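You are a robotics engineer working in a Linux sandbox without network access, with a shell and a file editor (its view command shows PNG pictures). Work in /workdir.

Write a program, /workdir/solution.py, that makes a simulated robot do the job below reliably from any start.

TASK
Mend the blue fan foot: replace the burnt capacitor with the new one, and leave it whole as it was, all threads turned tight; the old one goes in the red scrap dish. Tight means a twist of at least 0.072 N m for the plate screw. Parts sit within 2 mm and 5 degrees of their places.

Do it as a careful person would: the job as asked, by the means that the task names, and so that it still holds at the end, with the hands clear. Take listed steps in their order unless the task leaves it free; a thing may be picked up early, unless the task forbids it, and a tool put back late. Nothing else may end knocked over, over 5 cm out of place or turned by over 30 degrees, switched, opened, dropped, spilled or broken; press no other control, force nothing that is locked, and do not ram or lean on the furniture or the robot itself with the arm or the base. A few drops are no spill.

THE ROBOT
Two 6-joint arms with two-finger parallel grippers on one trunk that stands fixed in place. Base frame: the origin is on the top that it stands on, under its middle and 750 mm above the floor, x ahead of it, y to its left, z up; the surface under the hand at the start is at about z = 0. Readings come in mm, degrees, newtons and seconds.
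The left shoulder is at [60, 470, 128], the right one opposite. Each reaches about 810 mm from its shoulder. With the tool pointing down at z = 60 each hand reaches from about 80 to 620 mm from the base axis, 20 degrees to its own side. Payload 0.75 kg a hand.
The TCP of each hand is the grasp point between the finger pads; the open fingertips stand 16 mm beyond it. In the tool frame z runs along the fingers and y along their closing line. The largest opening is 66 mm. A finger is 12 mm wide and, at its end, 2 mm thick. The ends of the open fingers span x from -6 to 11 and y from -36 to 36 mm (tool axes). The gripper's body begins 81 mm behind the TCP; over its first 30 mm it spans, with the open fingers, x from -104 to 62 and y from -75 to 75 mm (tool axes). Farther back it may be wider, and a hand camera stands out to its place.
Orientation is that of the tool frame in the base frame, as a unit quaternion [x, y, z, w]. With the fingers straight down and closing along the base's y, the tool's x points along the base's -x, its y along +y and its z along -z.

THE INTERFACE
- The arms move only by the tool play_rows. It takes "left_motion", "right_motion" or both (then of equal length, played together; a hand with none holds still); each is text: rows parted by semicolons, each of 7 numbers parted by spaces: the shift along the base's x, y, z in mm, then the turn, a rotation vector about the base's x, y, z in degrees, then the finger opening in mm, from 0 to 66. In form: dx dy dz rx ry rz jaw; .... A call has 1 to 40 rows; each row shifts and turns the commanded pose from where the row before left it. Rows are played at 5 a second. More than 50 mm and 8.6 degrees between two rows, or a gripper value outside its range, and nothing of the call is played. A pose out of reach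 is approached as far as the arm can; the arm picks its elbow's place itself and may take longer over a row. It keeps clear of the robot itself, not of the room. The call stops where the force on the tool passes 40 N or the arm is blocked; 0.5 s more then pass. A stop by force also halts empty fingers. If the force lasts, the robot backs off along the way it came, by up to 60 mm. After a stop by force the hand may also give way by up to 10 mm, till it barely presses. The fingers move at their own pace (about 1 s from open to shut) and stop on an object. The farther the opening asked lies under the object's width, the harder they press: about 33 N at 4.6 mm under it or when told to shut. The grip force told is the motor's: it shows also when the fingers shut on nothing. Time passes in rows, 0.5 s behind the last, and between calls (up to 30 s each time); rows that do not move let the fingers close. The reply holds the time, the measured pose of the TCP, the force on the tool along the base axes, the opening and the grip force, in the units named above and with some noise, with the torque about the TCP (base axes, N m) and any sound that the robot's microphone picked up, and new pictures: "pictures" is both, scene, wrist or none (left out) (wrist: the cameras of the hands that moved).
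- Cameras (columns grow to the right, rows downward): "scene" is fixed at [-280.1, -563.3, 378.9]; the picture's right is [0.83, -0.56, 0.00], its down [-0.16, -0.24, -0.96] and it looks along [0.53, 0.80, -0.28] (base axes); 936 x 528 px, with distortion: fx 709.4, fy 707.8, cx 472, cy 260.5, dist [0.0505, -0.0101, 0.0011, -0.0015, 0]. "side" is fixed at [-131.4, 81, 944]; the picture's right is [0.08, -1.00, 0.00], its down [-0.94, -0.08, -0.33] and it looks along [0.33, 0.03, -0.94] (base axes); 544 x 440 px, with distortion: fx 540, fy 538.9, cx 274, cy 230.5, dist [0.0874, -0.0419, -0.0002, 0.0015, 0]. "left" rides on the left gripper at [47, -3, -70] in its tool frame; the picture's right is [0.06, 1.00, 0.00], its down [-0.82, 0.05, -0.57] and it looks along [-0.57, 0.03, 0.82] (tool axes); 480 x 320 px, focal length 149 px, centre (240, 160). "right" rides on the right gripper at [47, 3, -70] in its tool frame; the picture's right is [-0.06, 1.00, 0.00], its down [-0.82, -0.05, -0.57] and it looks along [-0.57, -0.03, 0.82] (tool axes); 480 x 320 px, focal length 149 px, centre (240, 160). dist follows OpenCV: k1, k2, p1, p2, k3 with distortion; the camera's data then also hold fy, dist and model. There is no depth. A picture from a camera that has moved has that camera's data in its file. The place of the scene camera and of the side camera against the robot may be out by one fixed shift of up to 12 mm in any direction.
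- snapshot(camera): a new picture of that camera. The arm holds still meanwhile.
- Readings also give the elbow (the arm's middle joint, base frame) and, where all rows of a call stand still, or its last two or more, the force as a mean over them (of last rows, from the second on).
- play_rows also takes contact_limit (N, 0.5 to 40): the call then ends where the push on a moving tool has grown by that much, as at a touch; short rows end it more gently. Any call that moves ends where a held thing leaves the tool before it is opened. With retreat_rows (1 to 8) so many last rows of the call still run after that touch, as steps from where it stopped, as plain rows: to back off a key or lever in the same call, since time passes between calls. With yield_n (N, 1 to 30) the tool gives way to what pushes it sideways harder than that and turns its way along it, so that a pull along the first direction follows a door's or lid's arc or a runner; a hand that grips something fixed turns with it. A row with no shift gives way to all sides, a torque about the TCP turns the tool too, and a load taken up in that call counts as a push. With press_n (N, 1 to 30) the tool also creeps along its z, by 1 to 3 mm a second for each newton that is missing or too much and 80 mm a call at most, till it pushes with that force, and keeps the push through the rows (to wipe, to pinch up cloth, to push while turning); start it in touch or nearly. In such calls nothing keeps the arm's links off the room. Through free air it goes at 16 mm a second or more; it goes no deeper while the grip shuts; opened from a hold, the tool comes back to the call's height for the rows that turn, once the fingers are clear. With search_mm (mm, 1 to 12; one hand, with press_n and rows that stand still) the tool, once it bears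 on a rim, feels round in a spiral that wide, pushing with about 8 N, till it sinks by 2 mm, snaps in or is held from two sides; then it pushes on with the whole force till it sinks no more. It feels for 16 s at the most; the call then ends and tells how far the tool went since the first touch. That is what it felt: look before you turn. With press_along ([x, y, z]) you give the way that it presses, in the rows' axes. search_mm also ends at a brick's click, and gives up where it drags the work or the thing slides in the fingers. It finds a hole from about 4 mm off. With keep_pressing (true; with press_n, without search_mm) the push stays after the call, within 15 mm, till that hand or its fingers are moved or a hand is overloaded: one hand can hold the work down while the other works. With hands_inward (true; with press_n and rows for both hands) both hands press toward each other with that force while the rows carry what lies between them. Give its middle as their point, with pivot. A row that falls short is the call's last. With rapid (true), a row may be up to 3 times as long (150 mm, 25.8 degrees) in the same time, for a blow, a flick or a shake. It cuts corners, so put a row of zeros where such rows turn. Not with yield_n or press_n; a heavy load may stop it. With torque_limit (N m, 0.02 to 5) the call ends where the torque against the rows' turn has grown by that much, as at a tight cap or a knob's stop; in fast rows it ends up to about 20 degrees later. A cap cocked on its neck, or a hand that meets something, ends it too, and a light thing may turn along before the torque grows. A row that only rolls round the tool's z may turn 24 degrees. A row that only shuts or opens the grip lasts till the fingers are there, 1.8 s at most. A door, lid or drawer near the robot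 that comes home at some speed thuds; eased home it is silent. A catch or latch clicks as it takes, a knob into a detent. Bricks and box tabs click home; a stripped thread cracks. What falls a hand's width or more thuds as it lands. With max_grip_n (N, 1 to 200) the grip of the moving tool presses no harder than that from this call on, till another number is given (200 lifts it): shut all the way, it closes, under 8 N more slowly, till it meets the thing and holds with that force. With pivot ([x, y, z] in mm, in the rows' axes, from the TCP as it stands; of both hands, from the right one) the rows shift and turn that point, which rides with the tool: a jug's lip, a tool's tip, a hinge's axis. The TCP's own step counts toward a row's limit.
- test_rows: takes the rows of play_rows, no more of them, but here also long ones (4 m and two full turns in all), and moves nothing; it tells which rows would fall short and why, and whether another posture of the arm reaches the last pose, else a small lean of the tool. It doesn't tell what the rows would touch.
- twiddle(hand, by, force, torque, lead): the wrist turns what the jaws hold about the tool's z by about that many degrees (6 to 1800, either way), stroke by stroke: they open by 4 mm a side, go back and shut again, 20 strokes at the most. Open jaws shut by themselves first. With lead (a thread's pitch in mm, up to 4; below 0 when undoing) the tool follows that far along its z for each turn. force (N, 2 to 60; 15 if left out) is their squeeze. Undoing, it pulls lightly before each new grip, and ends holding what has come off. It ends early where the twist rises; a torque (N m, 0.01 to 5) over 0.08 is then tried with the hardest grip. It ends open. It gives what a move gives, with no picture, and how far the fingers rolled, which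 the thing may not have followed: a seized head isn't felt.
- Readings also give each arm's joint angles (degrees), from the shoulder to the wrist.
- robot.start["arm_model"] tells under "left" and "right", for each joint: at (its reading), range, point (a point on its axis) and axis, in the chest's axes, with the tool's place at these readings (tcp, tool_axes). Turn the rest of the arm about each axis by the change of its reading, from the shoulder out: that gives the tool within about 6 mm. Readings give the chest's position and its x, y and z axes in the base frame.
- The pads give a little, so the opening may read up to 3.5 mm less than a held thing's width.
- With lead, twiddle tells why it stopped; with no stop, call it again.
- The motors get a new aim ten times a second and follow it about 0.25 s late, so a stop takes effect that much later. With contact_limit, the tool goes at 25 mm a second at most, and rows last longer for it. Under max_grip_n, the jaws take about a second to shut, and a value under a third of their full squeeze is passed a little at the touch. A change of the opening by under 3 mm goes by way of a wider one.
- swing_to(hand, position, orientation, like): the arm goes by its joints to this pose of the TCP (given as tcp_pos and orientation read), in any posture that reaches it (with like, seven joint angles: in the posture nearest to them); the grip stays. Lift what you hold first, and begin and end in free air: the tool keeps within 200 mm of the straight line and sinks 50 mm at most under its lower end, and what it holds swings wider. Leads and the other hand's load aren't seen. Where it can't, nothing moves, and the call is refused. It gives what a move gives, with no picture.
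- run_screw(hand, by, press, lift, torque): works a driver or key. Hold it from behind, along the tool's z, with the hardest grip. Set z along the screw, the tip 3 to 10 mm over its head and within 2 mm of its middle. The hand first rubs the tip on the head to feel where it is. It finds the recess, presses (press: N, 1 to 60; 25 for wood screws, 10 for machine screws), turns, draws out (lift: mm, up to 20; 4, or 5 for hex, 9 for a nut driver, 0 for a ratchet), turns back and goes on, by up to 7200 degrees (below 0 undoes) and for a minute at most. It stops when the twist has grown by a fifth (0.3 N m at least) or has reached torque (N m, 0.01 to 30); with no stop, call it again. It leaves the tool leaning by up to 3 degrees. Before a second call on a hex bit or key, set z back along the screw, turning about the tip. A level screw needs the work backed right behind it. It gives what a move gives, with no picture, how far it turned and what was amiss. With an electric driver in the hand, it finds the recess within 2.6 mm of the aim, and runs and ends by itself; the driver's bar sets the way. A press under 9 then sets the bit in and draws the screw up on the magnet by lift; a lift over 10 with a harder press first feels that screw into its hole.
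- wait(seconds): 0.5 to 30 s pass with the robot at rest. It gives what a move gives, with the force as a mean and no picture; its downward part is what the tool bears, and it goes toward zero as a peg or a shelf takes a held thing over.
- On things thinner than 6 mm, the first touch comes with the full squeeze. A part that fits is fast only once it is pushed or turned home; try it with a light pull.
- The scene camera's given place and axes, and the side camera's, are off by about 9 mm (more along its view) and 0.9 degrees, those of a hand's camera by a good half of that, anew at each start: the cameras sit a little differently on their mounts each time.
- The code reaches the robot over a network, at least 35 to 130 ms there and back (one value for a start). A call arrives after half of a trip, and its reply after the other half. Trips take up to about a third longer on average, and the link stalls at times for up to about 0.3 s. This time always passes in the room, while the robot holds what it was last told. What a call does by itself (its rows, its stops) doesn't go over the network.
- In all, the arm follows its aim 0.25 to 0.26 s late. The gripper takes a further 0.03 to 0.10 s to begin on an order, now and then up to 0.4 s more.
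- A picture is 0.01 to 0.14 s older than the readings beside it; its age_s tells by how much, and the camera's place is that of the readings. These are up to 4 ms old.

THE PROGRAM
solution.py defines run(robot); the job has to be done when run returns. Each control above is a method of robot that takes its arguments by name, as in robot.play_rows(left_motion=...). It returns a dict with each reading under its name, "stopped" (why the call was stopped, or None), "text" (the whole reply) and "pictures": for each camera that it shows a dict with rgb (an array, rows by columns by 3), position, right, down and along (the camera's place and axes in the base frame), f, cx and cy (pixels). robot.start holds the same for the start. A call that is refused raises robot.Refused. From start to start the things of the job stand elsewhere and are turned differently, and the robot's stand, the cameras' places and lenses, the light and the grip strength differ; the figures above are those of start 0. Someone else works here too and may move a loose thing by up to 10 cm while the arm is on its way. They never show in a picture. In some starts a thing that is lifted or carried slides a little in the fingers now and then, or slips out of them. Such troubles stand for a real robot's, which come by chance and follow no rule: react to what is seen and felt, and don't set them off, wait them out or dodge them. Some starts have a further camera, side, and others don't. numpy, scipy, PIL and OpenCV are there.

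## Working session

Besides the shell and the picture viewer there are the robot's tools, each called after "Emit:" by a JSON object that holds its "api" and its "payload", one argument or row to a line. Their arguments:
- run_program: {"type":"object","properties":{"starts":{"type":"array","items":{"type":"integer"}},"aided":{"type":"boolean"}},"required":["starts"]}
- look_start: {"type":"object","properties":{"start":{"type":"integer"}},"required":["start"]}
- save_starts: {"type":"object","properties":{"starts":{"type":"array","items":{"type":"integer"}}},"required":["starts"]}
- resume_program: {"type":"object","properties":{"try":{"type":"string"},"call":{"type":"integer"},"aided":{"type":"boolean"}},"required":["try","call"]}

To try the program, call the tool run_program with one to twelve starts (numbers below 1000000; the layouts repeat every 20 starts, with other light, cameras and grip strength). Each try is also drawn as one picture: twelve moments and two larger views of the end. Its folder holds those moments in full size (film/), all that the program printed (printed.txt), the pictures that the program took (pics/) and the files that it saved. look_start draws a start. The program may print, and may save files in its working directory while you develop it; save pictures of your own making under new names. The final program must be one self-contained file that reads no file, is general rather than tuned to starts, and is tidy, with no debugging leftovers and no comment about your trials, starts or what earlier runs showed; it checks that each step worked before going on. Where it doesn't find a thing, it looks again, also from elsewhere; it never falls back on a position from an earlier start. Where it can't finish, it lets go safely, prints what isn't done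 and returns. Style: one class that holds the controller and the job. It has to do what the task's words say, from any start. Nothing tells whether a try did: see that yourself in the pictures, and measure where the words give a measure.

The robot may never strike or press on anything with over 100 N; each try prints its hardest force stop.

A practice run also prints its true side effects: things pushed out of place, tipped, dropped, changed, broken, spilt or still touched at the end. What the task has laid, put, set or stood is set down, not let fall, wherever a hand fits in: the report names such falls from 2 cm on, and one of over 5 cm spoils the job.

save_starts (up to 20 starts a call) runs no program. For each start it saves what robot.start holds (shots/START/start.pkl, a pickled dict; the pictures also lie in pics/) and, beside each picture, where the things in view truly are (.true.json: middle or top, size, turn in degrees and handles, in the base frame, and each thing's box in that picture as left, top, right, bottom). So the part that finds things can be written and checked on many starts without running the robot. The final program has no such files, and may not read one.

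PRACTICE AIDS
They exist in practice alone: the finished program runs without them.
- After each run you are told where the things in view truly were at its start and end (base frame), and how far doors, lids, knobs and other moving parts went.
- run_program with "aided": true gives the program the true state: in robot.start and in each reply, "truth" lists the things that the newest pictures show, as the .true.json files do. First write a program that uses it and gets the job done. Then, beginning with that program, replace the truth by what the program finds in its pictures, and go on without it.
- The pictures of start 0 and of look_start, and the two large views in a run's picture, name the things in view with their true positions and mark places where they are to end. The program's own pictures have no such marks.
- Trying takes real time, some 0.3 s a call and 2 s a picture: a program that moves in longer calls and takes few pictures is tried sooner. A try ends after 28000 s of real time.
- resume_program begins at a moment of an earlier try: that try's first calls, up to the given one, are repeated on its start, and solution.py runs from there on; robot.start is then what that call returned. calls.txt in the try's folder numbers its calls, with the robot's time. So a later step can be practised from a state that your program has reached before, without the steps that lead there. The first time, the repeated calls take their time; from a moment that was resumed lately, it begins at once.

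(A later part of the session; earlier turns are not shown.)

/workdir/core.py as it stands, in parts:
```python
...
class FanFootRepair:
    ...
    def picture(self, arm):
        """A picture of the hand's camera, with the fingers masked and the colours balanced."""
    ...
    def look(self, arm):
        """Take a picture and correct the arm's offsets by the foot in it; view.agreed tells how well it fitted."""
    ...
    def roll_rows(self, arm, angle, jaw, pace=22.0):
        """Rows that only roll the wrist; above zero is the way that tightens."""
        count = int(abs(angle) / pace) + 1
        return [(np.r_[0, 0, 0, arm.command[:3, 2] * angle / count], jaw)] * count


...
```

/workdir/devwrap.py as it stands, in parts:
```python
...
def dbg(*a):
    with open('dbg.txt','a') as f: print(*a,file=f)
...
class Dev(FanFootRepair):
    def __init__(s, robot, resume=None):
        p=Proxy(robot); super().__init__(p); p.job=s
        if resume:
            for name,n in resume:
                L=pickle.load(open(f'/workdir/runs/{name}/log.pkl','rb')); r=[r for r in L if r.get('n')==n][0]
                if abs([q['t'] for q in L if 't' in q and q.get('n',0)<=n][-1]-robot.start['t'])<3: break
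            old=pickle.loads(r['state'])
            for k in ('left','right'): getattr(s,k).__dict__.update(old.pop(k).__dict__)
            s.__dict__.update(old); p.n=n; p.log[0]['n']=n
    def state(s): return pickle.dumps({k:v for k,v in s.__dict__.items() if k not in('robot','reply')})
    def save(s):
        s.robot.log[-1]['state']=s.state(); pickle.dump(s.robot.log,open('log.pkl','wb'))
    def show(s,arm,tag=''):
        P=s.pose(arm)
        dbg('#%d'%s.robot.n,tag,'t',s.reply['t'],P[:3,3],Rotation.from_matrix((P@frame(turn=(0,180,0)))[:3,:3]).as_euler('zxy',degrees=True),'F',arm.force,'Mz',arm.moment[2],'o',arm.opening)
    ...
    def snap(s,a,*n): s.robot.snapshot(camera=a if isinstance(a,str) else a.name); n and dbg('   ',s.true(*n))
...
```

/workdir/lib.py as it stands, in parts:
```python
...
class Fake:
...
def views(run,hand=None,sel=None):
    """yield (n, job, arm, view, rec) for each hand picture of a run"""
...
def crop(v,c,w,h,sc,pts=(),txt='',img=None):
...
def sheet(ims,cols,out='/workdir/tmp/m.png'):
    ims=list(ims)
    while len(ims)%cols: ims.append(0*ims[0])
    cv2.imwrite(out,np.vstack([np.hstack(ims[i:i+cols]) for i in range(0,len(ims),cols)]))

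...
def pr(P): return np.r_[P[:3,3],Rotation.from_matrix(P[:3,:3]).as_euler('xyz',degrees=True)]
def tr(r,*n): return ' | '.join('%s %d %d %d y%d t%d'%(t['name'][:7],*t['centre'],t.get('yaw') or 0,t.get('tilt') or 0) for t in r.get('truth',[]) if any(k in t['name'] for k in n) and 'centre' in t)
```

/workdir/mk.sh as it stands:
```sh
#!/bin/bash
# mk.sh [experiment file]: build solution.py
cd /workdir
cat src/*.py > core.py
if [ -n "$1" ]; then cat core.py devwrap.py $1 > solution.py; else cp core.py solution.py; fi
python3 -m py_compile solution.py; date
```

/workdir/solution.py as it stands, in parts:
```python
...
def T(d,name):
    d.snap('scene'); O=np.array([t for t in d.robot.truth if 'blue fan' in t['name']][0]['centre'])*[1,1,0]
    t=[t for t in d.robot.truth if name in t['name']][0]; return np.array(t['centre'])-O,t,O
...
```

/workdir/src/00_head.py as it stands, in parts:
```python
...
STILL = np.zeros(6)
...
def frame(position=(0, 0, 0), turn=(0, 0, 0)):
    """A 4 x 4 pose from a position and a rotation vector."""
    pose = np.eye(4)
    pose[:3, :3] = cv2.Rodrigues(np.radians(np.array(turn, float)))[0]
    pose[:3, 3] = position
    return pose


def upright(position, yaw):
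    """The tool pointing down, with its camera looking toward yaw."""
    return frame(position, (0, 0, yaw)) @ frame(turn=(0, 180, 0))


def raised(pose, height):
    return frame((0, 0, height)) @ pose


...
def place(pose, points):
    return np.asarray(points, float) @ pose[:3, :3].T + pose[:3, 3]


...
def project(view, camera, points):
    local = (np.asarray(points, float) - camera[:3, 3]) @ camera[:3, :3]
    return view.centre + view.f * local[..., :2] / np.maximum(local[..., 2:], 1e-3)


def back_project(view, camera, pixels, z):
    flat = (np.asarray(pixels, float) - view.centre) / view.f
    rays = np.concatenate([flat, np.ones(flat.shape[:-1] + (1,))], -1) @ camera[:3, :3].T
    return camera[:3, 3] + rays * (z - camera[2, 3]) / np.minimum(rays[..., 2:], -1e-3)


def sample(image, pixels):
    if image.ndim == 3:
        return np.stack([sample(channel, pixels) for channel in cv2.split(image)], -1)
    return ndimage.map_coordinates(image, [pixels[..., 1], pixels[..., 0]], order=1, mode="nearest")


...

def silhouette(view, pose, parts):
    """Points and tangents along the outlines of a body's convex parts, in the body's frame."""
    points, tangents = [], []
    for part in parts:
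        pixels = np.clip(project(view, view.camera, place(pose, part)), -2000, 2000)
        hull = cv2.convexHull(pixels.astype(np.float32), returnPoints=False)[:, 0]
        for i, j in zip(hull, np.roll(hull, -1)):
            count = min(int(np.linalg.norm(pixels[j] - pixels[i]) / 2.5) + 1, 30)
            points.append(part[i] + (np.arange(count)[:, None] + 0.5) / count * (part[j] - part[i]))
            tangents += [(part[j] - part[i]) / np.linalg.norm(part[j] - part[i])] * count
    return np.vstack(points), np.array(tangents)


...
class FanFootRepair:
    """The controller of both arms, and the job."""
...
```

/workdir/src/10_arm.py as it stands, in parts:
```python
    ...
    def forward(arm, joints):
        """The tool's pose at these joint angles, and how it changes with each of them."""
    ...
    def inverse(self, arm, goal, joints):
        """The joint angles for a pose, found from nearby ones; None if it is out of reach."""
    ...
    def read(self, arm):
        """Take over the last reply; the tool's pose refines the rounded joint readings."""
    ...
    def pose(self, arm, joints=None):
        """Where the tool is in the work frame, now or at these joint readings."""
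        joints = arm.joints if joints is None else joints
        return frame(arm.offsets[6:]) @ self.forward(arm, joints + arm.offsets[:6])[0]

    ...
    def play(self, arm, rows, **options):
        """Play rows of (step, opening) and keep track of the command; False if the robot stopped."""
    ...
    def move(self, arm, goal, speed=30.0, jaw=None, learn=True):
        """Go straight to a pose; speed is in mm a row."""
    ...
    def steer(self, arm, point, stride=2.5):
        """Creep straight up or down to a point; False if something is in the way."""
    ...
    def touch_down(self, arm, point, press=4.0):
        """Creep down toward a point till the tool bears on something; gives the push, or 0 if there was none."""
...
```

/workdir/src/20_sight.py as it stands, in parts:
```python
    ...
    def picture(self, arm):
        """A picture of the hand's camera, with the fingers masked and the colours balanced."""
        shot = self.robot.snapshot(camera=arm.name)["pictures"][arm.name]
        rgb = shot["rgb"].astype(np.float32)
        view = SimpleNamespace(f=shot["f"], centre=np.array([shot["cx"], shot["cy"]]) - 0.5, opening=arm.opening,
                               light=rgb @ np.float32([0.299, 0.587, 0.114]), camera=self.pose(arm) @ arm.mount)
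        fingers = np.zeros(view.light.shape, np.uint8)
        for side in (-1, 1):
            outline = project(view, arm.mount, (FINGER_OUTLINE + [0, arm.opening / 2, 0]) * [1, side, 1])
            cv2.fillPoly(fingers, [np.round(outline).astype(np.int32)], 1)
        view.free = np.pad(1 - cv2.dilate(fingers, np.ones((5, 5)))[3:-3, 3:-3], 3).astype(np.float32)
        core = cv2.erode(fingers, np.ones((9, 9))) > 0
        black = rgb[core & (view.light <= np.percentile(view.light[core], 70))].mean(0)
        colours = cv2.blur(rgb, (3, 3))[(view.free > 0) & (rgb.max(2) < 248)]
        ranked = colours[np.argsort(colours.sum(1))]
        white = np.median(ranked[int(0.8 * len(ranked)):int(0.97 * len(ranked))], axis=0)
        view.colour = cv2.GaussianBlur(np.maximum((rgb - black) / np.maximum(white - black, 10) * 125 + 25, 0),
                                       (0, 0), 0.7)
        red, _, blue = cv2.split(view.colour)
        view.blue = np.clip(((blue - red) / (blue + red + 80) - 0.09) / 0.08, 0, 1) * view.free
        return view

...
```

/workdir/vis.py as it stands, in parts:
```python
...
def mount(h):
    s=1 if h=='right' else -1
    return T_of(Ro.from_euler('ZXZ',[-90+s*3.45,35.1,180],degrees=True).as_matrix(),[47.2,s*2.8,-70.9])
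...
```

View /workdir/tmp/m.png

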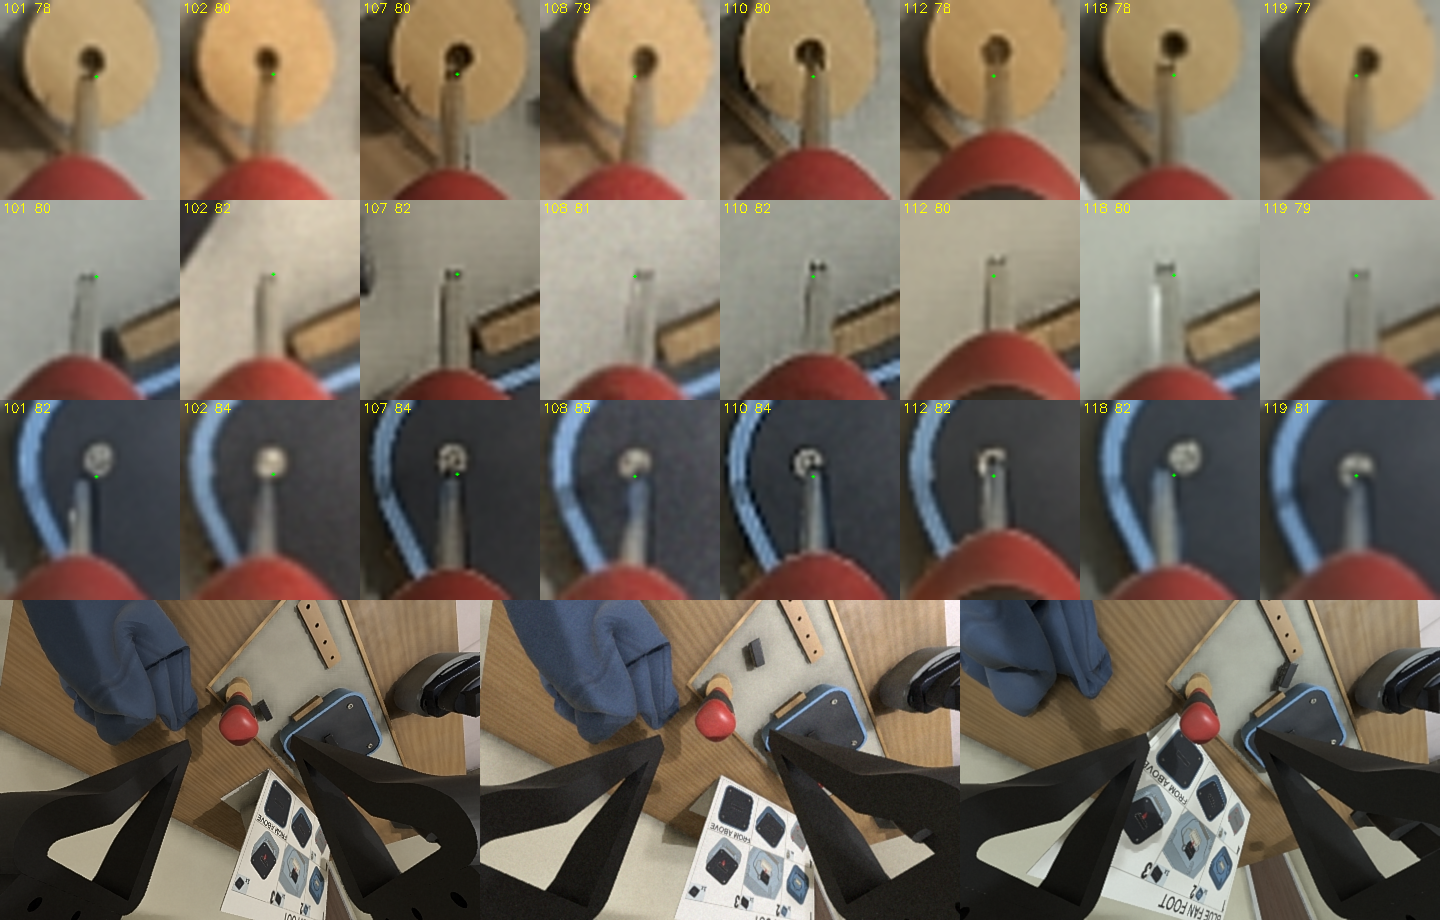

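```bash
cd /workdir && cat > tmp/a.py <<'EOF'
from lib import *
ims=[];ims2=[]
for s in (101,102,107,108,110,112,118,119):
    V=list((n,v,a.mount.copy()) for n,j,a,v,r in views(f'028_start{s}','right'))
    n,v,M=V[-2]
    c=project(v,M,[0,0,138])
    px=c+np.stack(np.meshgrid(np.arange(-9,9,.1),np.arange(-10,10,.1)),-1)
    resp=ndimage.map_coordinates(ndimage.gaussian_filter(np.log(v.light+10),(0.9,1.3),order=(2,0)),[px[...,1],px[...,0]],order=3)
    w=resp*(np.linalg.norm(px-c,axis=2)<6)
    p=px.reshape(-1,2)[w.argmax()]
    ray=M[:3,:3]@np.r_[(p-v.centre)/v.f,1]; tip=M[:3,3]+ray*(134-M[2,3])/ray[2]
    print(s,p-c,'%.3f'%w.max(),tip,M[:3,3])
    ims.append(crop(v,c,18,20,10,[p],txt=f'{s} {n}')); ims2.append(np.dstack([np.clip(128+resp*1500,0,255).astype(np.uint8)]*3))
sheet(ims+ims2,8)
L=pickle.load(open('runs/019_start0/log.pkl','rb')); S=[r['pictures']['scene']['rgb'] for r in L if 'scene' in r.get('pictures',{})]
row=np.hstack([cv2.resize(S[-2][260:380,660:780,::-1],None,fx=4,fy=4,interpolation=cv2.INTER_CUBIC),cv2.resize(S[-1][240:360,480:720,::-1],None,fx=4,fy=4,interpolation=cv2.INTER_CUBIC)])
cv2.imwrite('tmp/m.png',np.vstack([cv2.imread('tmp/m.png'),row]))
EOF
./py tmp/a.py
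```

```text
101 [-1.60  0.40] 0.126 [  0.49  -2.02 134.00] [ 44.49   7.63 -76.35]
102 [-0.60  1.00] 0.065 [ -0.32  -0.79 134.00] [ 46.16   4.04 -73.23]
107 [-0.60  0.20] 0.191 [  0.77  -0.74 134.00] [ 50.69   3.08 -70.60]
108 [ 1.80 -0.00] 0.115 [  0.75   2.42 134.00] [ 45.40   5.94 -68.28]
110 [ 0.90 -1.70] 0.260 [  2.81   1.30 134.00] [ 43.40   1.55 -73.44]
112 [ 0.60 -2.60] 0.134 [  3.80   0.95 134.00] [ 41.56   0.36 -68.87]
118 [-1.60 -1.30] 0.166 [  2.56  -1.90 134.00] [ 45.05   1.86 -68.40]
119 [ 0.70 -0.10] 0.083 [  0.90   0.90 134.00] [ 42.62   1.15 -64.57]
```

View /workdir/tmp/m.png

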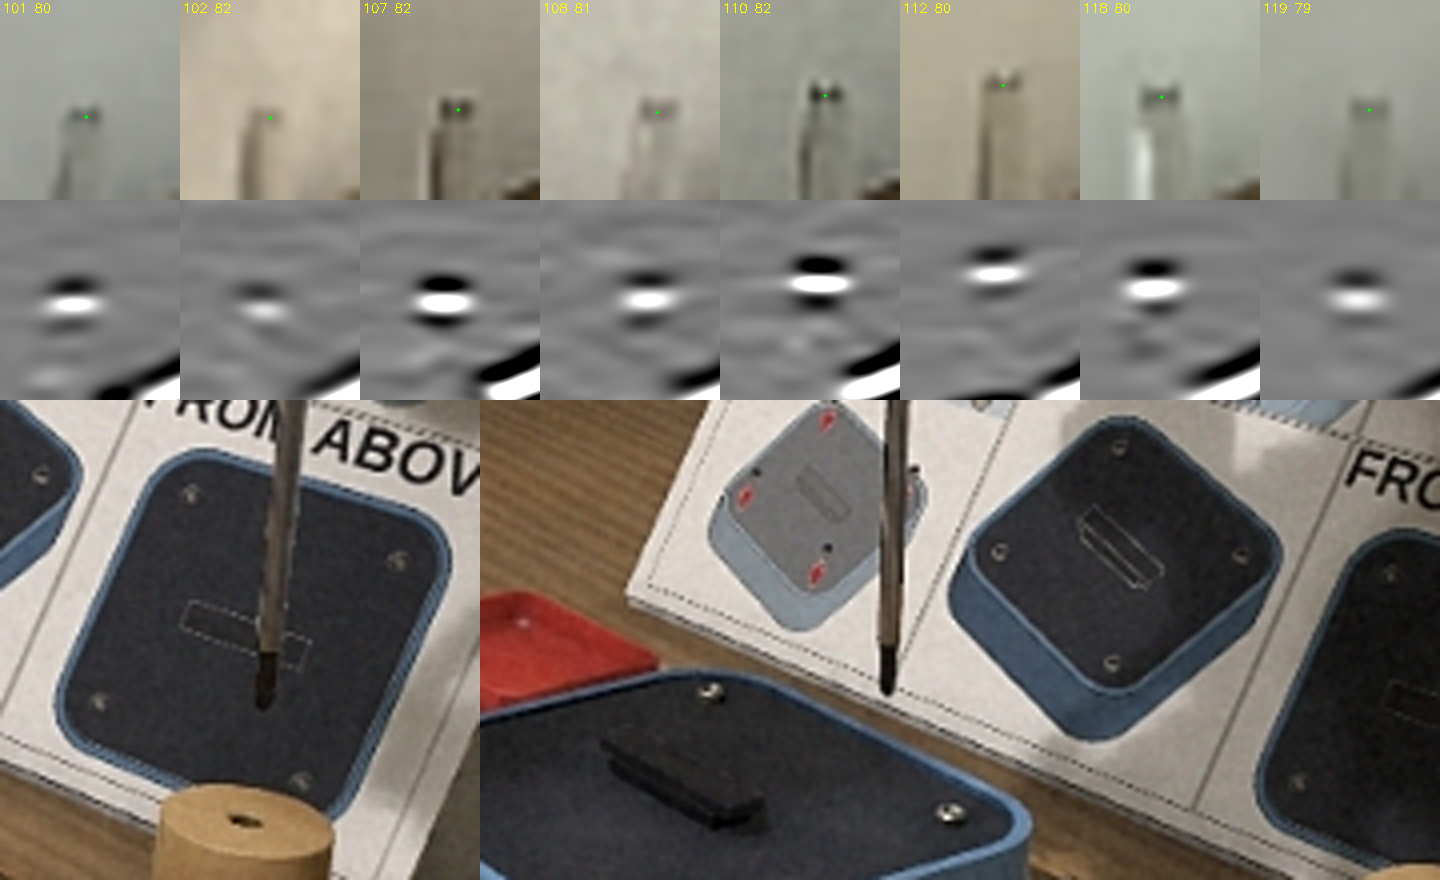

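```bash
cd /workdir && cat > e.py <<'EOF'
RESUME=[('028_start101',80)]
def find_tip(d,a):
    v=d.picture(a); M=a.mount; c=project(v,M,[0,0,138])
    px=c+np.stack(np.meshgrid(np.arange(-9,9,.1),np.arange(-10,10,.1)),-1)
    resp=ndimage.map_coordinates(ndimage.gaussian_filter(np.log(v.light+10),(0.9,1.3),order=(2,0)),[px[...,1],px[...,0]],order=3)
    p=px.reshape(-1,2)[(resp*(np.linalg.norm(px-c,axis=2)<6)).argmax()]
    ray=M[:3,:3]@np.r_[(p-v.centre)/v.f,1]; return M[:3,3]+ray*(134-M[2,3])/ray[2]+[-1.9,0,4]
def sc(d,sx,sy):
    d.snap('scene'); t=min([t for t in d.robot.truth if 'plate screw' in t['name']],key=lambda t:np.hypot(t['centre'][0]-192-sx,t['centre'][1]+37-sy)); return t['yaw']
def main(d):
    a=d.right; tip=find_tip(d,a); dbg(tip)
    at=lambda x,y,z,yaw=70: upright((x,y,z),yaw)@frame(-tip)
    d.move(a,upright((0,-130,215),150))
    for k in range(5):
        d.snap('scene'); d.show(a,'roll'); 
        if k<4: d.play(a,d.roll_rows(a,60,0))
    d.move(a,upright((0,-130,215),70))
    sx,sy=55,-55
    for dx,dy in ((0,0),(1,0),(0,1),(-1,0),(0,-1),(2,0),(0,2),(-2,0),(0,-2),(3,0),(0,-3),(-12,12)):
        d.move(a,at(sx+dx,sy+dy,68)); d.look(a); T=at(sx+dx,sy+dy,54)
        d.steer(a,T[:3,3]+[0,0,3]); p0=place(d.pose(a),tip)
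        push=d.touch_down(a,T[:3,3]-[0,0,8],4); p1=place(d.pose(a),tip); d.snap(a); y0=sc(d,sx,sy)
        d.play(a,d.roll_rows(a,-100,0,8)+[(STILL,0)]*2); p2=place(d.pose(a),tip); y1=sc(d,sx,sy); f=a.force.copy()
        ok=d.play(a,d.roll_rows(a,100,0,4),torque_limit=0.08); y2=sc(d,sx,sy)
        dbg('==',dx,dy,p0-[sx,sy,0],'%.1f'%push,p1-[sx,sy,0],p2-[sx,sy,0],f,y0,y1,y2,ok,a.moment[2])
        d.move(a,raised(d.pose(a),14),learn=False)
EOF
./mk.sh e.py
```

```text
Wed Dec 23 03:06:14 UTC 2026
```

Emit:
{"api": "resume_program", "payload": {
  "try": "028_start101",
  "call": 80,
  "aided": true
}}

```text
start 101: the program ran to its end; ended at 601 s after 374 calls; force stops 0; side effects: rp driver is still touched; picture: runs/029_start101/film.png
truly, at the start (base frame, mm): bottom plate middle [185.0, 30.0, 55.0], turned -90.0 degrees; new capacitor middle [323.0, -64.0, 13.0], turned 53.0 degrees; plate screw middle [130.0, 85.0, 47.0], turned -90.0 degrees; plate screw middle [240.0, 85.0, 47.0], turned -90.0 degrees; plate screw middle [130.0, -25.0, 47.0], turned -90.0 degrees; plate screw middle [240.0, -25.0, 47.0], turned -90.0 degrees; red scrap dish top [240.0, 176.0, 12.0], turned 151.0 degrees; cross screwdriver middle [255.0, -175.0, 112.0], turned 173.0 degrees; blue fan foot middle [185.0, 30.0, 30.0], turned -90.0 degrees; repair tray middle [185.0, 30.0, 42.0], turned -90.0 degrees; fan foot leaflet middle [472.0, 103.0, 133.0], turned -89.0 degrees; red scrap dish middle [240.0, 176.0, 17.0], turned 151.0 degrees
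truly, at the end (base frame, mm): bottom plate middle [192.0, -36.0, 55.0], turned -90.0 degrees; new capacitor middle [326.0, -66.0, 13.0], turned 63.0 degrees; plate screw middle [136.0, 19.0, 47.0], turned -89.0 degrees; plate screw middle [246.0, 20.0, 47.0], turned -89.0 degrees; plate screw middle [137.0, -91.0, 47.0], turned -89.0 degrees; plate screw middle [247.0, -90.0, 47.0], turned -89.0 degrees; red scrap dish top [245.0, 111.0, 12.0], turned 151.0 degrees; cross screwdriver middle [209.0, -161.0, 185.0], turned 104.0 degrees; blue fan foot middle [192.0, -36.0, 30.0], turned -90.0 degrees; repair tray middle [191.0, -36.0, 42.0], turned -90.0 degrees; red scrap dish middle [245.0, 111.0, 17.0], turned 151.0 degrees; fan foot leaflet middle [472.0, 103.0, 133.0], turned -89.0 degrees; blue work shorts middle [391.0, -455.0, 29.0], its own corners (two of the hem, then the upper outer ends) [[356.0, -501.0, 2.0], [453.0, -490.0, 1.0], [458.0, -496.0, 35.0], [391.0, -542.0, 1.0]], the middle of its top edge [479.0, -444.0, 55.0], 24% lying open
```

```bash
cd /workdir && cut -c1-200 runs/029_start101/dbg.txt
```

```text
[ -1.41  -2.02 138.00]
#83 roll t 117.3 [ -34.94 -202.77  248.47] [150.11   0.81  -0.49] F [-0.50  1.30  0.40] Mz -0.02 o 27.4
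#85 roll t 118.7 [ -35.13 -203.46  248.20] [90.84  0.63 -0.36] F [ 0.00 -0.30 -0.10] Mz 0.04 o 27.4
#87 roll t 120.2 [ -35.15 -203.37  247.81] [30.53  0.48 -0.27] F [-0.20 -0.90 -0.20] Mz 0.03 o 27.4
#89 roll t 121.5 [ -35.05 -202.59  248.08] [-29.27   0.70  -0.26] F [-0.10  1.50  0.60] Mz 0.02 o 27.4
#91 roll t 122.9 [ -34.76 -203.06  247.98] [-89.19   0.59  -0.31] F [-0.70  0.80  0.10] Mz 0.03 o 27.4
#94 look right 0.56 [-0.92  0.59 -0.20 -0.04 -0.18  0.16]
== 0 0 [ -0.10 -41.40  57.38] 0.0 [ -0.11 -26.76  46.26] [ -1.74 -25.32  46.14] [-0.60 -2.70 -2.30] -90.0 -90.0 -90.0 True 0.04
#127 look right 0.56 [-0.65  0.28  0.11 -0.03 -0.17 -0.03]
== 1 0 [ -0.49 -40.91  56.71] 0.0 [  1.14 -30.13  45.89] [ -2.20 -26.16  46.14] [-0.90 -2.90 -1.50] -90.0 -90.0 -90.0 True 0.05
#158 look right 0.56 [-0.89  0.31  0.13 -0.07 -0.19  0.13]
== 0 1 [ -0.81 -38.67  56.78] 0.0 [ -0.12 -26.99  45.05] [ -3.01 -25.06  45.44] [-1.50 -4.30 -1.90] -90.0 -90.0 -90.0 True 0.05
#190 look right 0.52 [-1.13 -0.05  0.45 -0.15 -0.23 -0.04]
== -1 0 [ -2.13 -39.56  57.28] 0.0 [ -0.55 -28.24  45.99] [ -2.36 -23.87  46.23] [-0.30 -3.70 -1.50] -90.0 -90.0 -90.0 True 0.04
#221 look right 0.57 [-0.67  0.65 -0.77 -0.18  0.01 -0.04]
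== 0 -1 [  0.98 -38.14  56.69] 0.0 [  1.37 -25.81  45.96] [  0.12 -23.36  46.01] [ 0.40 -3.50  0.50] -90.0 -90.0 -90.0 True 0.05
#253 look right 0.54 [-0.79  0.20 -0.34 -0.28  0.02 -0.19]
== 2 0 [  3.27 -38.95  56.99] 0.0 [  4.13 -26.50  46.56] [  1.79 -21.05  46.81] [-0.10 -0.90 -0.40] -90.0 -90.0 -90.0 True -0.04
#284 look right 0.55 [-1.31  0.35 -0.69 -0.43 -0.04 -0.06]
== 0 2 [  0.97 -36.08  56.78] 0.0 [  2.12 -25.09  45.55] [ -1.83 -21.42  45.73] [-1.50 -2.90 -1.30] -90.0 -90.0 -90.0 True 0.03
#314 look right 0.57 [-0.93  0.95 -1.49 -0.45  0.03 -0.08]
== -2 0 [ -0.16 -37.79  56.61] 0.0 [  0.79 -25.70  45.98] [ -3.95 -19.96  45.74] [ 0.50 -1.30 -1.00] -90.0 -89.0 -89.0 True 0.03
#344 look right 0.52 [-0.81  0.61 -1.43 -0.50  0.17 -0.15]
== 0 -2 [  2.19 -40.26  57.11] 0.0 [  1.95 -27.84  44.98] [ -4.31 -20.06  44.66] [-0.50  0.20  0.50] -89.0 -89.0 -89.0 True 0.07
#373 look right 0.51 [-1.03 -0.17 -0.50 -0.47  0.07 -0.17]
== 3 0 [  2.61 -43.50  57.43] 0.0 [  6.68 -31.21  45.00] [ -3.92 -20.52  44.99] [-0.30 -0.20 -0.60] -89.0 -89.0 -89.0 True 0.01
#400 look right 0.50 [-1.00  0.25 -0.83 -0.50  0.08 -0.17]
== 0 -3 [  3.73 -38.57  56.80] 0.0 [  3.36 -25.80  45.49] [ -2.71 -18.87  44.74] [ 0.30 -0.50 -1.50] -89.0 -89.0 -89.0 True 0.05
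#429 look right 0.53 [-1.36 -0.09  0.21 -0.43 -0.12 -0.31]
== -12 12 [ -8.69 -25.07  57.62] 8.4 [ -6.07 -11.62  49.40] [-18.60  -4.17  47.19] [-0.10 -0.80  1.90] -89.0 -89.0 -89.0 True 0.0
```

```bash
cd /workdir && python3 - <<'EOF'
p='devwrap.py'; s=open(p).read()
s=s.replace("""s.__dict__.update(old); p.n=n; p.log[0]['n']=n
""","""s.__dict__.update(old); p.n=n; p.log[0]['n']=n
            if r is not L[-1]:
                prev=pickle.loads([q for q in L if q.get('n')==n-1][0]['state'])
                for k in ('left','right'): getattr(s,k).command=prev[k].command; getattr(s,k).jaw=prev[k].jaw
""")
open(p,'w').write(s)
EOF
sed -i 's/((0,0),(1,0),(0,1),(-1,0),(0,-1),(2,0),(0,2),(-2,0),(0,-2),(3,0),(0,-3),(-12,12))/((0,0),(1,0),(0,1),(-1,0),(0,-1),(2,0),(0,2),(-2,0),(0,-2),(-12,12))/' e.py; ./mk.sh e.py
```

```text
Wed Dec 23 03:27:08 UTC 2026
```

Emit:
{"api": "resume_program", "payload": {
  "try": "028_start101",
  "call": 80,
  "aided": true
}}

```text
start 101: the program ran to its end; ended at 396 s after 202 calls; force stops 0; side effects: rp driver is still touched; picture: runs/030_start101/film.png
truly, at the start (base frame, mm): bottom plate middle [185.0, 30.0, 55.0], turned -90.0 degrees; new capacitor middle [323.0, -64.0, 13.0], turned 53.0 degrees; plate screw middle [130.0, 85.0, 47.0], turned -90.0 degrees; plate screw middle [240.0, 85.0, 47.0], turned -90.0 degrees; plate screw middle [130.0, -25.0, 47.0], turned -90.0 degrees; plate screw middle [240.0, -25.0, 47.0], turned -90.0 degrees; red scrap dish top [240.0, 176.0, 12.0], turned 151.0 degrees; cross screwdriver middle [255.0, -175.0, 112.0], turned 173.0 degrees; blue fan foot middle [185.0, 30.0, 30.0], turned -90.0 degrees; repair tray middle [185.0, 30.0, 42.0], turned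 -90.0 degrees; fan foot leaflet middle [472.0, 103.0, 133.0], turned -89.0 degrees; red scrap dish middle [240.0, 176.0, 17.0], turned 151.0 degrees
truly, at the end (base frame, mm): bottom plate middle [192.0, -36.0, 55.0], turned -90.0 degrees; new capacitor middle [327.0, -65.0, 13.0], turned 63.0 degrees; plate screw middle [137.0, 18.0, 47.0], turned -90.0 degrees; plate screw middle [247.0, 19.0, 47.0], turned -90.0 degrees; plate screw middle [137.0, -92.0, 47.0], turned -90.0 degrees; plate screw middle [247.0, -91.0, 47.0], turned -107.0 degrees; red scrap dish top [246.0, 111.0, 12.0], turned 151.0 degrees; cross screwdriver middle [227.0, -81.0, 167.0], turned 177.0 degrees; blue fan foot middle [192.0, -36.0, 30.0], turned -90.0 degrees; repair tray middle [191.0, -36.0, 42.0], turned -90.0 degrees; red scrap dish middle [246.0, 111.0, 17.0], turned 151.0 degrees; fan foot leaflet middle [472.0, 103.0, 133.0], turned -89.0 degrees; blue work shorts middle [391.0, -455.0, 29.0], its own corners (two of the hem, then the upper outer ends) [[356.0, -501.0, 2.0], [453.0, -490.0, 1.0], [458.0, -496.0, 35.0], [391.0, -542.0, 1.0]], the middle of its top edge [479.0, -444.0, 55.0], 24% lying open
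```

```bash
cd /workdir && cut -c1-200 runs/030_start101/dbg.txt
```

```text
[ -1.41  -2.02 138.00]
#83 roll t 117.0 [   1.08 -128.65  216.95] [149.85   0.21  -0.19] F [-0.30 -1.10 -1.80] Mz -0.01 o 27.4
#85 roll t 118.4 [   1.17 -128.27  216.94] [90.37  0.27 -0.23] F [ 0.60  0.10 -0.10] Mz -0.03 o 27.4
#87 roll t 119.9 [   0.55 -128.37  217.14] [30.55  0.26 -0.05] F [ 0.00  1.60 -0.70] Mz 0.06 o 27.4
#89 roll t 121.3 [   0.85 -128.44  217.14] [-29.16   0.27  -0.12] F [ 0.30  0.60 -0.70] Mz 0.05 o 27.4
#91 roll t 122.6 [   0.66 -128.55  217.14] [-89.29   0.23  -0.04] F [ 0.70 -0.10 -0.90] Mz 0.06 o 27.4
#94 look right 0.73 [ 0.09  0.25  0.00 -0.12  0.05 -0.02]
== 0 0 [-0.69 -0.39 57.02] 5.1 [-1.07 -0.74 53.83] [-2.16  0.85 51.81] [0.60 2.50 0.70] -90.0 -90.0 -90.0 True 0.09
#110 look right 0.75 [ 0.02  0.36  0.16 -0.14  0.02 -0.04]
== 1 0 [ 0.01 -0.08 56.73] 4.3 [ 0.70  0.52 51.71] [-0.55  0.98 51.70] [ 0.00 -0.30 -0.30] -90.0 -90.0 -91.0 True 0.05
#128 look right 0.74 [ 0.10  0.24 -0.10 -0.04  0.09 -0.03]
== 0 1 [ 0.50  1.65 57.22] 4.2 [ 0.67  0.74 51.90] [-0.73  1.38 51.98] [1.80 1.60 1.30] -91.0 -91.0 -92.0 True 0.05
#147 look right 0.74 [ 0.04  0.17 -0.01 -0.11  0.04  0.04]
  ! 162 play_rows ['stopped in row 15 (right hand): the torque grew by the amount asked; the commanded pose is now the measured one']
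== -1 0 [-0.90 -1.00 55.93] 5.2 [-1.59  1.94 53.03] [-2.03  1.95 51.31] [0.10 1.30 1.70] -91.0 -66.0 -107.0 False -0.03
#166 look right 0.73 [-0.01  0.22  0.25 -0.16  0.01  0.08]
== 0 -1 [ 0.01  0.16 57.43] 4.1 [-0.56 -1.05 53.65] [-2.73  1.11 52.20] [1.40 2.80 2.20] -107.0 -107.0 -107.0 True 0.04
#183 look right 0.74 [ 0.19  0.25  0.21 -0.00 -0.03  0.09]
== 2 0 [ 1.27  1.46 56.16] 4.1 [ 0.99  0.80 51.46] [-1.28  1.33 51.64] [-0.90  0.30  0.30] -107.0 -107.0 -107.0 True 0.06
#203 look right 0.76 [ 0.30  0.08 -0.05 -0.04  0.02  0.02]
== 0 2 [-0.60  2.96 56.85] 4.3 [-1.15  4.57 53.25] [-1.85  2.42 52.84] [-1.40  0.70  6.10] -107.0 -107.0 -107.0 True 0.05
#223 look right 0.74 [ 0.07 -0.03 -0.17 -0.07  0.06 -0.05]
== -2 0 [-3.42  0.29 55.64] 4.2 [-3.90  1.05 49.55] [-6.11 -1.24 49.54] [-1.30 -0.80  2.80] -107.0 -107.0 -107.0 True 0.04
#243 look right 0.74 [ 0.03 -0.17 -0.00 -0.09  0.15 -0.10]
== 0 -2 [-1.16 -2.20 57.19] 6.0 [-3.14  0.99 49.34] [-2.29 -0.56 49.14] [0.10 1.30 4.50] -107.0 -107.0 -107.0 True 0.04
#263 look right 0.75 [ 0.79 -0.23 -0.45  0.11  0.21 -0.20]
== -12 12 [-13.79  12.81  57.00] 4.1 [-13.31  14.02  49.09] [-11.87  13.76  49.37] [1.70 3.30 4.70] -107.0 -107.0 -107.0 True 0.1
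```

```bash
cd /workdir && cat > tmp/a.py <<'EOF'
from lib import *
L=pickle.load(open('runs/030_start101/log.pkl','rb')); S=[(r['n'],r['pictures']['scene']) for r in L[1:] if 'scene' in r.get('pictures',{})]
def pj(s,p):
    q=np.array([s['right'],s['down'],s['along']])@(np.array(p)-s['position']); return np.array([s['cx'],s['cy']])+s['f']*q[:2]/q[2]
ims=[crop(SimpleNamespace(rgb=s['rgb']),pj(s,[193,-165,80]),56,56,5,txt=n) for n,s in S[:5]]
ims+=[crop(SimpleNamespace(rgb=s['rgb']),pj(s,[247,-92,56]),56,56,5,txt=n) for n,s in S[5::3]]
V=[(n,v,a.mount.copy()) for n,j,a,v,r in views('030_start101','right')]
ims+=[crop(v,project(v,M,[0,0,138]),28,28,10,txt=n) for n,v,M in V[2::2]]
sheet(ims,5)
for r in L[1:]:
    if 'scene' in r.get('pictures',{}): print(r['n'],tr(r,'driver'),end='; ')
EOF
./py tmp/a.py
```

```text
83 cross s 193 -169 181 y-66 t87; 85 cross s 190 -167 181 y-130 t88; 87 cross s 190 -163 181 y161 t87; 89 cross s 192 -162 181 y106 t87; 91 cross s 195 -164 181 y50 t87; 103 cross s 241 -94 156 y-150 t87; 105 cross s 247 -97 154 y-43 t87; 107 cross s 242 -93 154 y-167 t87; 121 cross s 242 -93 154 y-167 t87; 123 cross s 248 -97 154 y-48 t87; 125 cross s 242 -93 154 y-169 t87; 140 cross s 242 -93 154 y-161 t87; 142 cross s 247 -97 154 y-49 t87; 144 cross s 242 -93 154 y-162 t87; 159 cross s 239 -93 156 y-163 t87; 161 cross s 247 -97 154 y-40 t87; 163 cross s 244 -96 154 y-102 t88; 176 cross s 241 -95 156 y-156 t87; 178 cross s 246 -97 155 y-43 t87; 180 cross s 242 -94 154 y-167 t87; 196 cross s 243 -94 154 y-172 t87; 198 cross s 247 -97 154 y-50 t87; 200 cross s 243 -93 154 y-169 t87; 216 cross s 240 -91 156 y-159 t86; 218 cross s 247 -96 156 y-40 t86; 220 cross s 244 -92 154 y-160 t86; 236 cross s 238 -94 152 y-158 t86; 238 cross s 243 -99 152 y-62 t86; 240 cross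 s 238 -93 152 y-174 t86; 256 cross s 239 -94 152 y-167 t85; 258 cross s 246 -99 152 y-72 t86; 260 cross s 240 -94 152 y174 t86; 277 cross s 228 -80 152 y174 t86; 279 cross s 236 -86 152 y-64 t86; 281 cross s 228 -81 152 y177 t86; 
```

View /workdir/tmp/m.png

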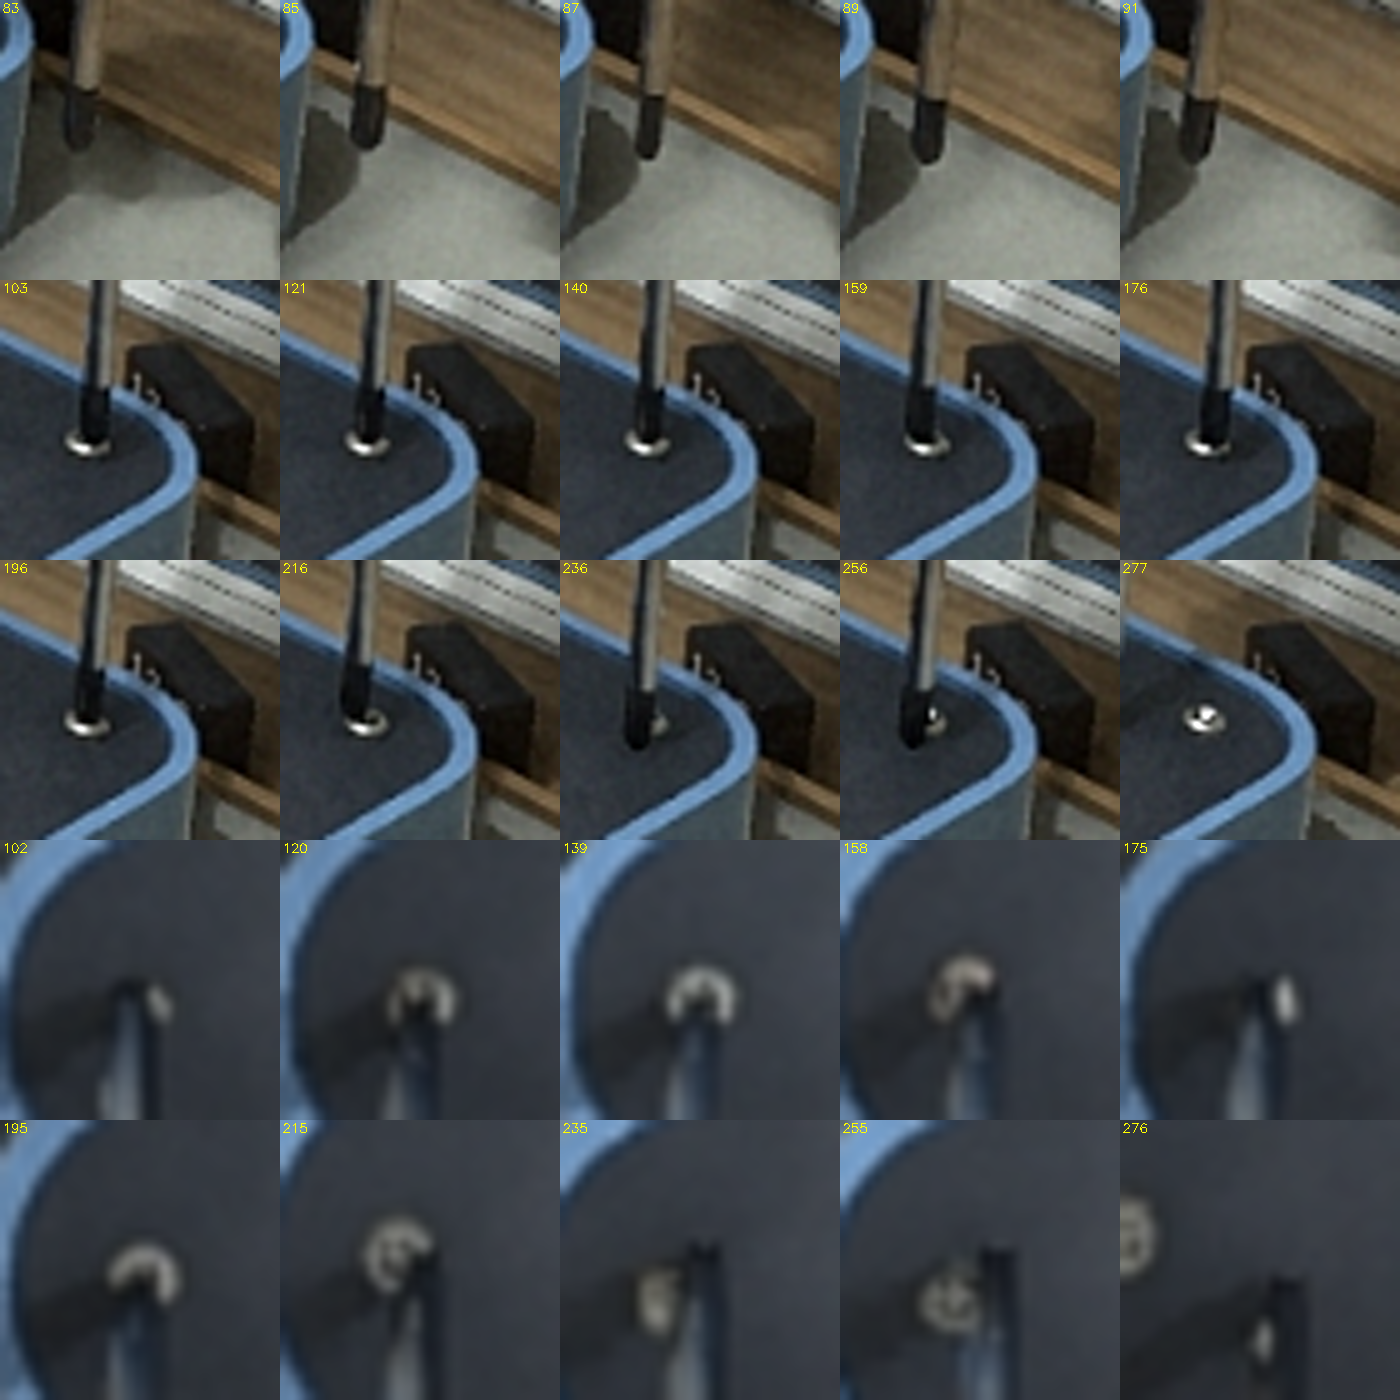

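```bash
cd /workdir && cat > tmp/a.py <<'EOF'
from lib import *
for run,hand,last in (('030_start101','right',160),('028_start107','left',40),('028_start107','right',90),('028_start119','right',90)):
    L=pickle.load(open(f'runs/{run}/log.pkl','rb')); j=FanFootRepair(Fake(L[0])); X=[];Y=[];G=[]
    for p,r in zip(L[1:],L[2:]):
        if 't' not in r or 'state' not in p or r['n']>last or hand+'_motion' not in r['call'][1]: continue
        a=pickle.loads(p['state'])[hand]; j.reply=r; j.read(a)
        qc=j.inverse(a,a.command,a.joints); J=j.forward(a,a.joints)[1]
        tau=np.degrees(J[:3].T@a.force)/1000+J[3:].T@a.moment
        X.append(qc-a.joints);Y.append(-tau);G.append(J[2])
    X=np.array(X);Y=np.array(Y);G=np.array(G)
    for i in range(6):
        A=np.c_[X[:,i],np.ones(len(X)),G[:,i]]; c=np.linalg.lstsq(A,Y[:,i],rcond=None)[0]
        print(run,hand,i,c,'sd x %.2f y %.2f res %.2f'%(X[:,i].std(),Y[:,i].std(),(A@c-Y[:,i]).std()))
EOF
./py tmp/a.py
```

```text
030_start101 right 0 [ 0.44 -0.03  0.00] sd x 0.25 y 0.24 res 0.21
030_start101 right 1 [ 0.55 -2.17 -0.40] sd x 0.34 y 0.71 res 0.67
030_start101 right 2 [  1.70 -52.20 -10.00] sd x 0.36 y 0.80 res 0.56
030_start101 right 3 [ -0.27  -0.29 -10.40] sd x 0.11 y 0.13 res 0.12
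030_start101 right 4 [0.10 1.05 7.11] sd x 0.26 y 0.43 res 0.41
030_start101 right 5 [ 0.12 -0.03 65.28] sd x 0.30 y 0.04 res 0.02
028_start107 left 0 [0.70 0.07 0.00] sd x 0.29 y 0.32 res 0.25
028_start107 left 1 [ 1.12 -1.76 -0.40] sd x 0.34 y 0.63 res 0.49
028_start107 left 2 [ 1.08  0.46 -0.08] sd x 0.27 y 0.72 res 0.67
028_start107 left 3 [ 0.47 -0.07 -1.29] sd x 0.11 y 0.14 res 0.12
028_start107 left 4 [ 1.57  0.31 -0.05] sd x 0.35 y 0.61 res 0.24
028_start107 left 5 [   0.16   -0.01 1160.59] sd x 0.22 y 0.05 res 0.03
028_start107 right 0 [0.15 0.02 0.00] sd x 0.20 y 0.12 res 0.12
028_start107 right 1 [0.22 0.54 0.06] sd x 0.30 y 0.42 res 0.40
028_start107 right 2 [ 2.09 -2.43 -0.69] sd x 0.29 y 0.68 res 0.37
028_start107 right 3 [-0.06  0.05 -0.36] sd x 0.06 y 0.09 res 0.09
028_start107 right 4 [ 0.07  0.09 -2.58] sd x 0.11 y 0.30 res 0.29
028_start107 right 5 [  0.07  -0.00 -99.69] sd x 0.26 y 0.03 res 0.02
028_start119 right 0 [ 0.25 -0.02  0.00] sd x 0.18 y 0.21 res 0.20
028_start119 right 1 [ 0.57  0.26 -0.05] sd x 0.48 y 0.44 res 0.37
028_start119 right 2 [-0.09 -1.74 -0.35] sd x 0.63 y 0.67 res 0.66
028_start119 right 3 [ 0.41 -0.06 -0.59] sd x 0.08 y 0.13 res 0.12
028_start119 right 4 [0.91 0.21 2.08] sd x 0.35 y 0.39 res 0.27
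028_start119 right 5 [    0.10    -0.00 -1015.99] sd x 0.17 y 0.03 res 0.03
```

```bash
cd /workdir && python3 - <<'EOF'
p='/workdir/src/00_head.py'; s=open(p).read()
s=s.replace('''def silhouette(view, pose, parts):''','''def patches(view, mask, z):
    """The mask's patches, taken to lie at height z: for each its pose, with x the long way, and its two sizes."""
    found = []
    for contour in cv2.findContours(np.uint8(mask * view.free), cv2.RETR_EXTERNAL, cv2.CHAIN_APPROX_NONE)[0]:
        if len(contour) > 12 and sample(cv2.erode(view.free, None), contour).min() > 0:
            outline = back_project(view, view.camera, contour, z)[..., :2]
            centre, sizes, yaw = cv2.minAreaRect(np.float32(outline))
            found.append((frame((*centre, z), (0, 0, yaw + 90 * (sizes[1] > sizes[0]))), max(sizes), min(sizes)))
    return found


def silhouette(view, pose, parts):''')
open(p,'w').write(s)
p='/workdir/src/20_sight.py'; s=open(p).read()
s=s.replace('''        red, _, blue = cv2.split(view.colour)
''','''        red, green, blue = cv2.split(view.colour)
        view.red = (red - green - abs(green - blue)) / (red + green + blue + 60)
''')
open(p,'w').write(s)
EOF
./mk.sh e.py; cat > tmp/a.py <<'EOF'
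from lib import *
ims=[]
for s in (101,102,107,108,110,112,118,119):
    V=list((n,v,a.name,j.pose(a)) for n,j,a,v,r in views(f'028_start{s}'))
    VL=[v for v in V if v[2]=='left']
    print(s)
    for n,v,nm,P in VL[-2:]+V[-10:-7]:
        z=24 if nm=='left' else 203
        print('  ',n,[(np.round(pr(p)[[0,1,5]],1).tolist(),round(a),round(b)) for p,a,b in patches(v,v.red>0.06,z) if b>14])
    for n,v,nm,P in (VL[-2],V[-9]): ims.append(crop(v,(240,90),240,180,1.5,txt=s,img=v.red*1000+60))
sheet(ims,4)
EOF
./py tmp/a.py
```

```text
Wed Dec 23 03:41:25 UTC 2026
101
   37 [([233.6, -930.2, 102.2], 295, 93), ([119.7, -404.4, 100.4], 88, 36), ([56.5, 147.3, 151.5], 94, 71)]
   39 [([239.0, -1123.7, 100.3], 363, 91), ([122.5, -465.5, 99.0], 101, 34), ([57.9, 148.6, 150.7], 94, 71)]
   58 [([18.4, -63.5, 152.5], 38, 33), ([72.2, -203.7, 2.4], 37, 31)]
   61 [([72.2, -203.4, 86.5], 34, 32)]
   63 [([73.0, -203.1, 0.9], 34, 34)]
102
   40 [([221.8, -921.6, 97.8], 283, 98), ([114.6, -410.6, 99.6], 90, 34)]
   42 [([214.0, -1105.1, 99.4], 329, 90), ([115.9, -465.0, 96.5], 100, 35)]
   61 [([-26.8, -65.9, 119.2], 38, 31), ([74.4, -206.5, 176.2], 38, 32)]
   64 [([73.9, -206.4, 87.2], 35, 33)]
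   66 [([74.2, -205.9, 92.0], 35, 34)]
107
   40 [([209.1, -844.0, 101.4], 227, 86), ([116.2, -395.6, 99.6], 79, 33)]
   42 [([116.1, -444.4, 96.6], 86, 34), ([73.0, 188.2, 91.2], 92, 74)]
   61 [([26.6, -55.6, 90.1], 43, 29), ([71.4, -204.1, 177.0], 36, 31)]
   64 [([71.6, -203.6, 87.5], 35, 33)]
   66 [([72.4, -203.9, 91.4], 35, 35)]
108
   38 [([239.1, -931.3, 102.2], 277, 93), ([121.6, -408.9, 100.3], 88, 37), ([33.1, 140.3, 5.2], 92, 71)]
   40 [([241.8, -1121.9, 100.4], 361, 91), ([120.7, -462.0, 98.8], 109, 34), ([33.3, 140.4, 3.4], 93, 75)]
   59 [([9.2, -68.7, 177.1], 38, 26), ([75.1, -204.9, 176.7], 37, 32)]
   62 [([75.4, -204.5, 89.1], 34, 34)]
   64 [([76.1, -204.7, 1.1], 35, 35)]
110
   38 [([261.2, -981.9, 99.0], 316, 96), ([126.3, -417.7, 98.1], 98, 36), ([43.8, 148.5, 155.4], 92, 71)]
   40 [([259.7, -1193.7, 100.6], 370, 98), ([126.8, -480.4, 99.0], 113, 39), ([43.3, 149.4, 155.2], 94, 72)]
   59 [([17.1, -67.3, 157.2], 37, 33), ([78.9, -203.7, 176.3], 37, 32)]
   62 [([78.2, -203.8, 89.3], 34, 33)]
   64 [([78.6, -203.5, 92.9], 34, 34)]
112
   37 [([227.8, -929.9, 101.7], 309, 97), ([116.7, -402.8, 99.7], 88, 37)]
   39 [([227.9, -1120.0, 99.6], 365, 95), ([117.7, -467.3, 104.3], 104, 36), ([70.9, 186.7, 90.1], 92, 75)]
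   58 [([28.4, -54.0, 90.1], 41, 29), ([74.8, -203.6, 176.3], 37, 31)]
   61 [([74.3, -203.3, 88.2], 35, 32)]
   63 [([74.8, -203.2, 89.5], 35, 33)]
118
   37 [([227.8, -936.4, 100.6], 297, 95), ([114.4, -405.8, 99.1], 88, 36)]
   39 [([227.7, -1139.8, 101.3], 369, 96), ([117.0, -467.7, 98.0], 109, 34), ([-41.9, 146.4, 81.7], 97, 72)]
   58 [([-17.7, -66.9, 81.7], 35, 28), ([75.4, -201.4, 176.2], 37, 32)]
   61 [([75.6, -201.3, 87.1], 35, 33)]
   63 [([76.5, -200.6, 91.8], 36, 35)]
119
   37 [([216.0, -916.3, 97.6], 262, 93), ([113.1, -405.4, 99.4], 87, 33)]
   39 [([218.4, -1089.0, 96.7], 320, 88), ([118.8, -469.2, 96.7], 100, 35), ([69.8, 187.4, 91.3], 92, 75)]
   58 [([27.7, -56.9, 89.8], 39, 29), ([73.4, -204.9, 176.1], 37, 31)]
   61 [([73.3, -203.6, 95.4], 34, 33)]
   63 [([74.2, -203.7, 84.2], 37, 33)]
```

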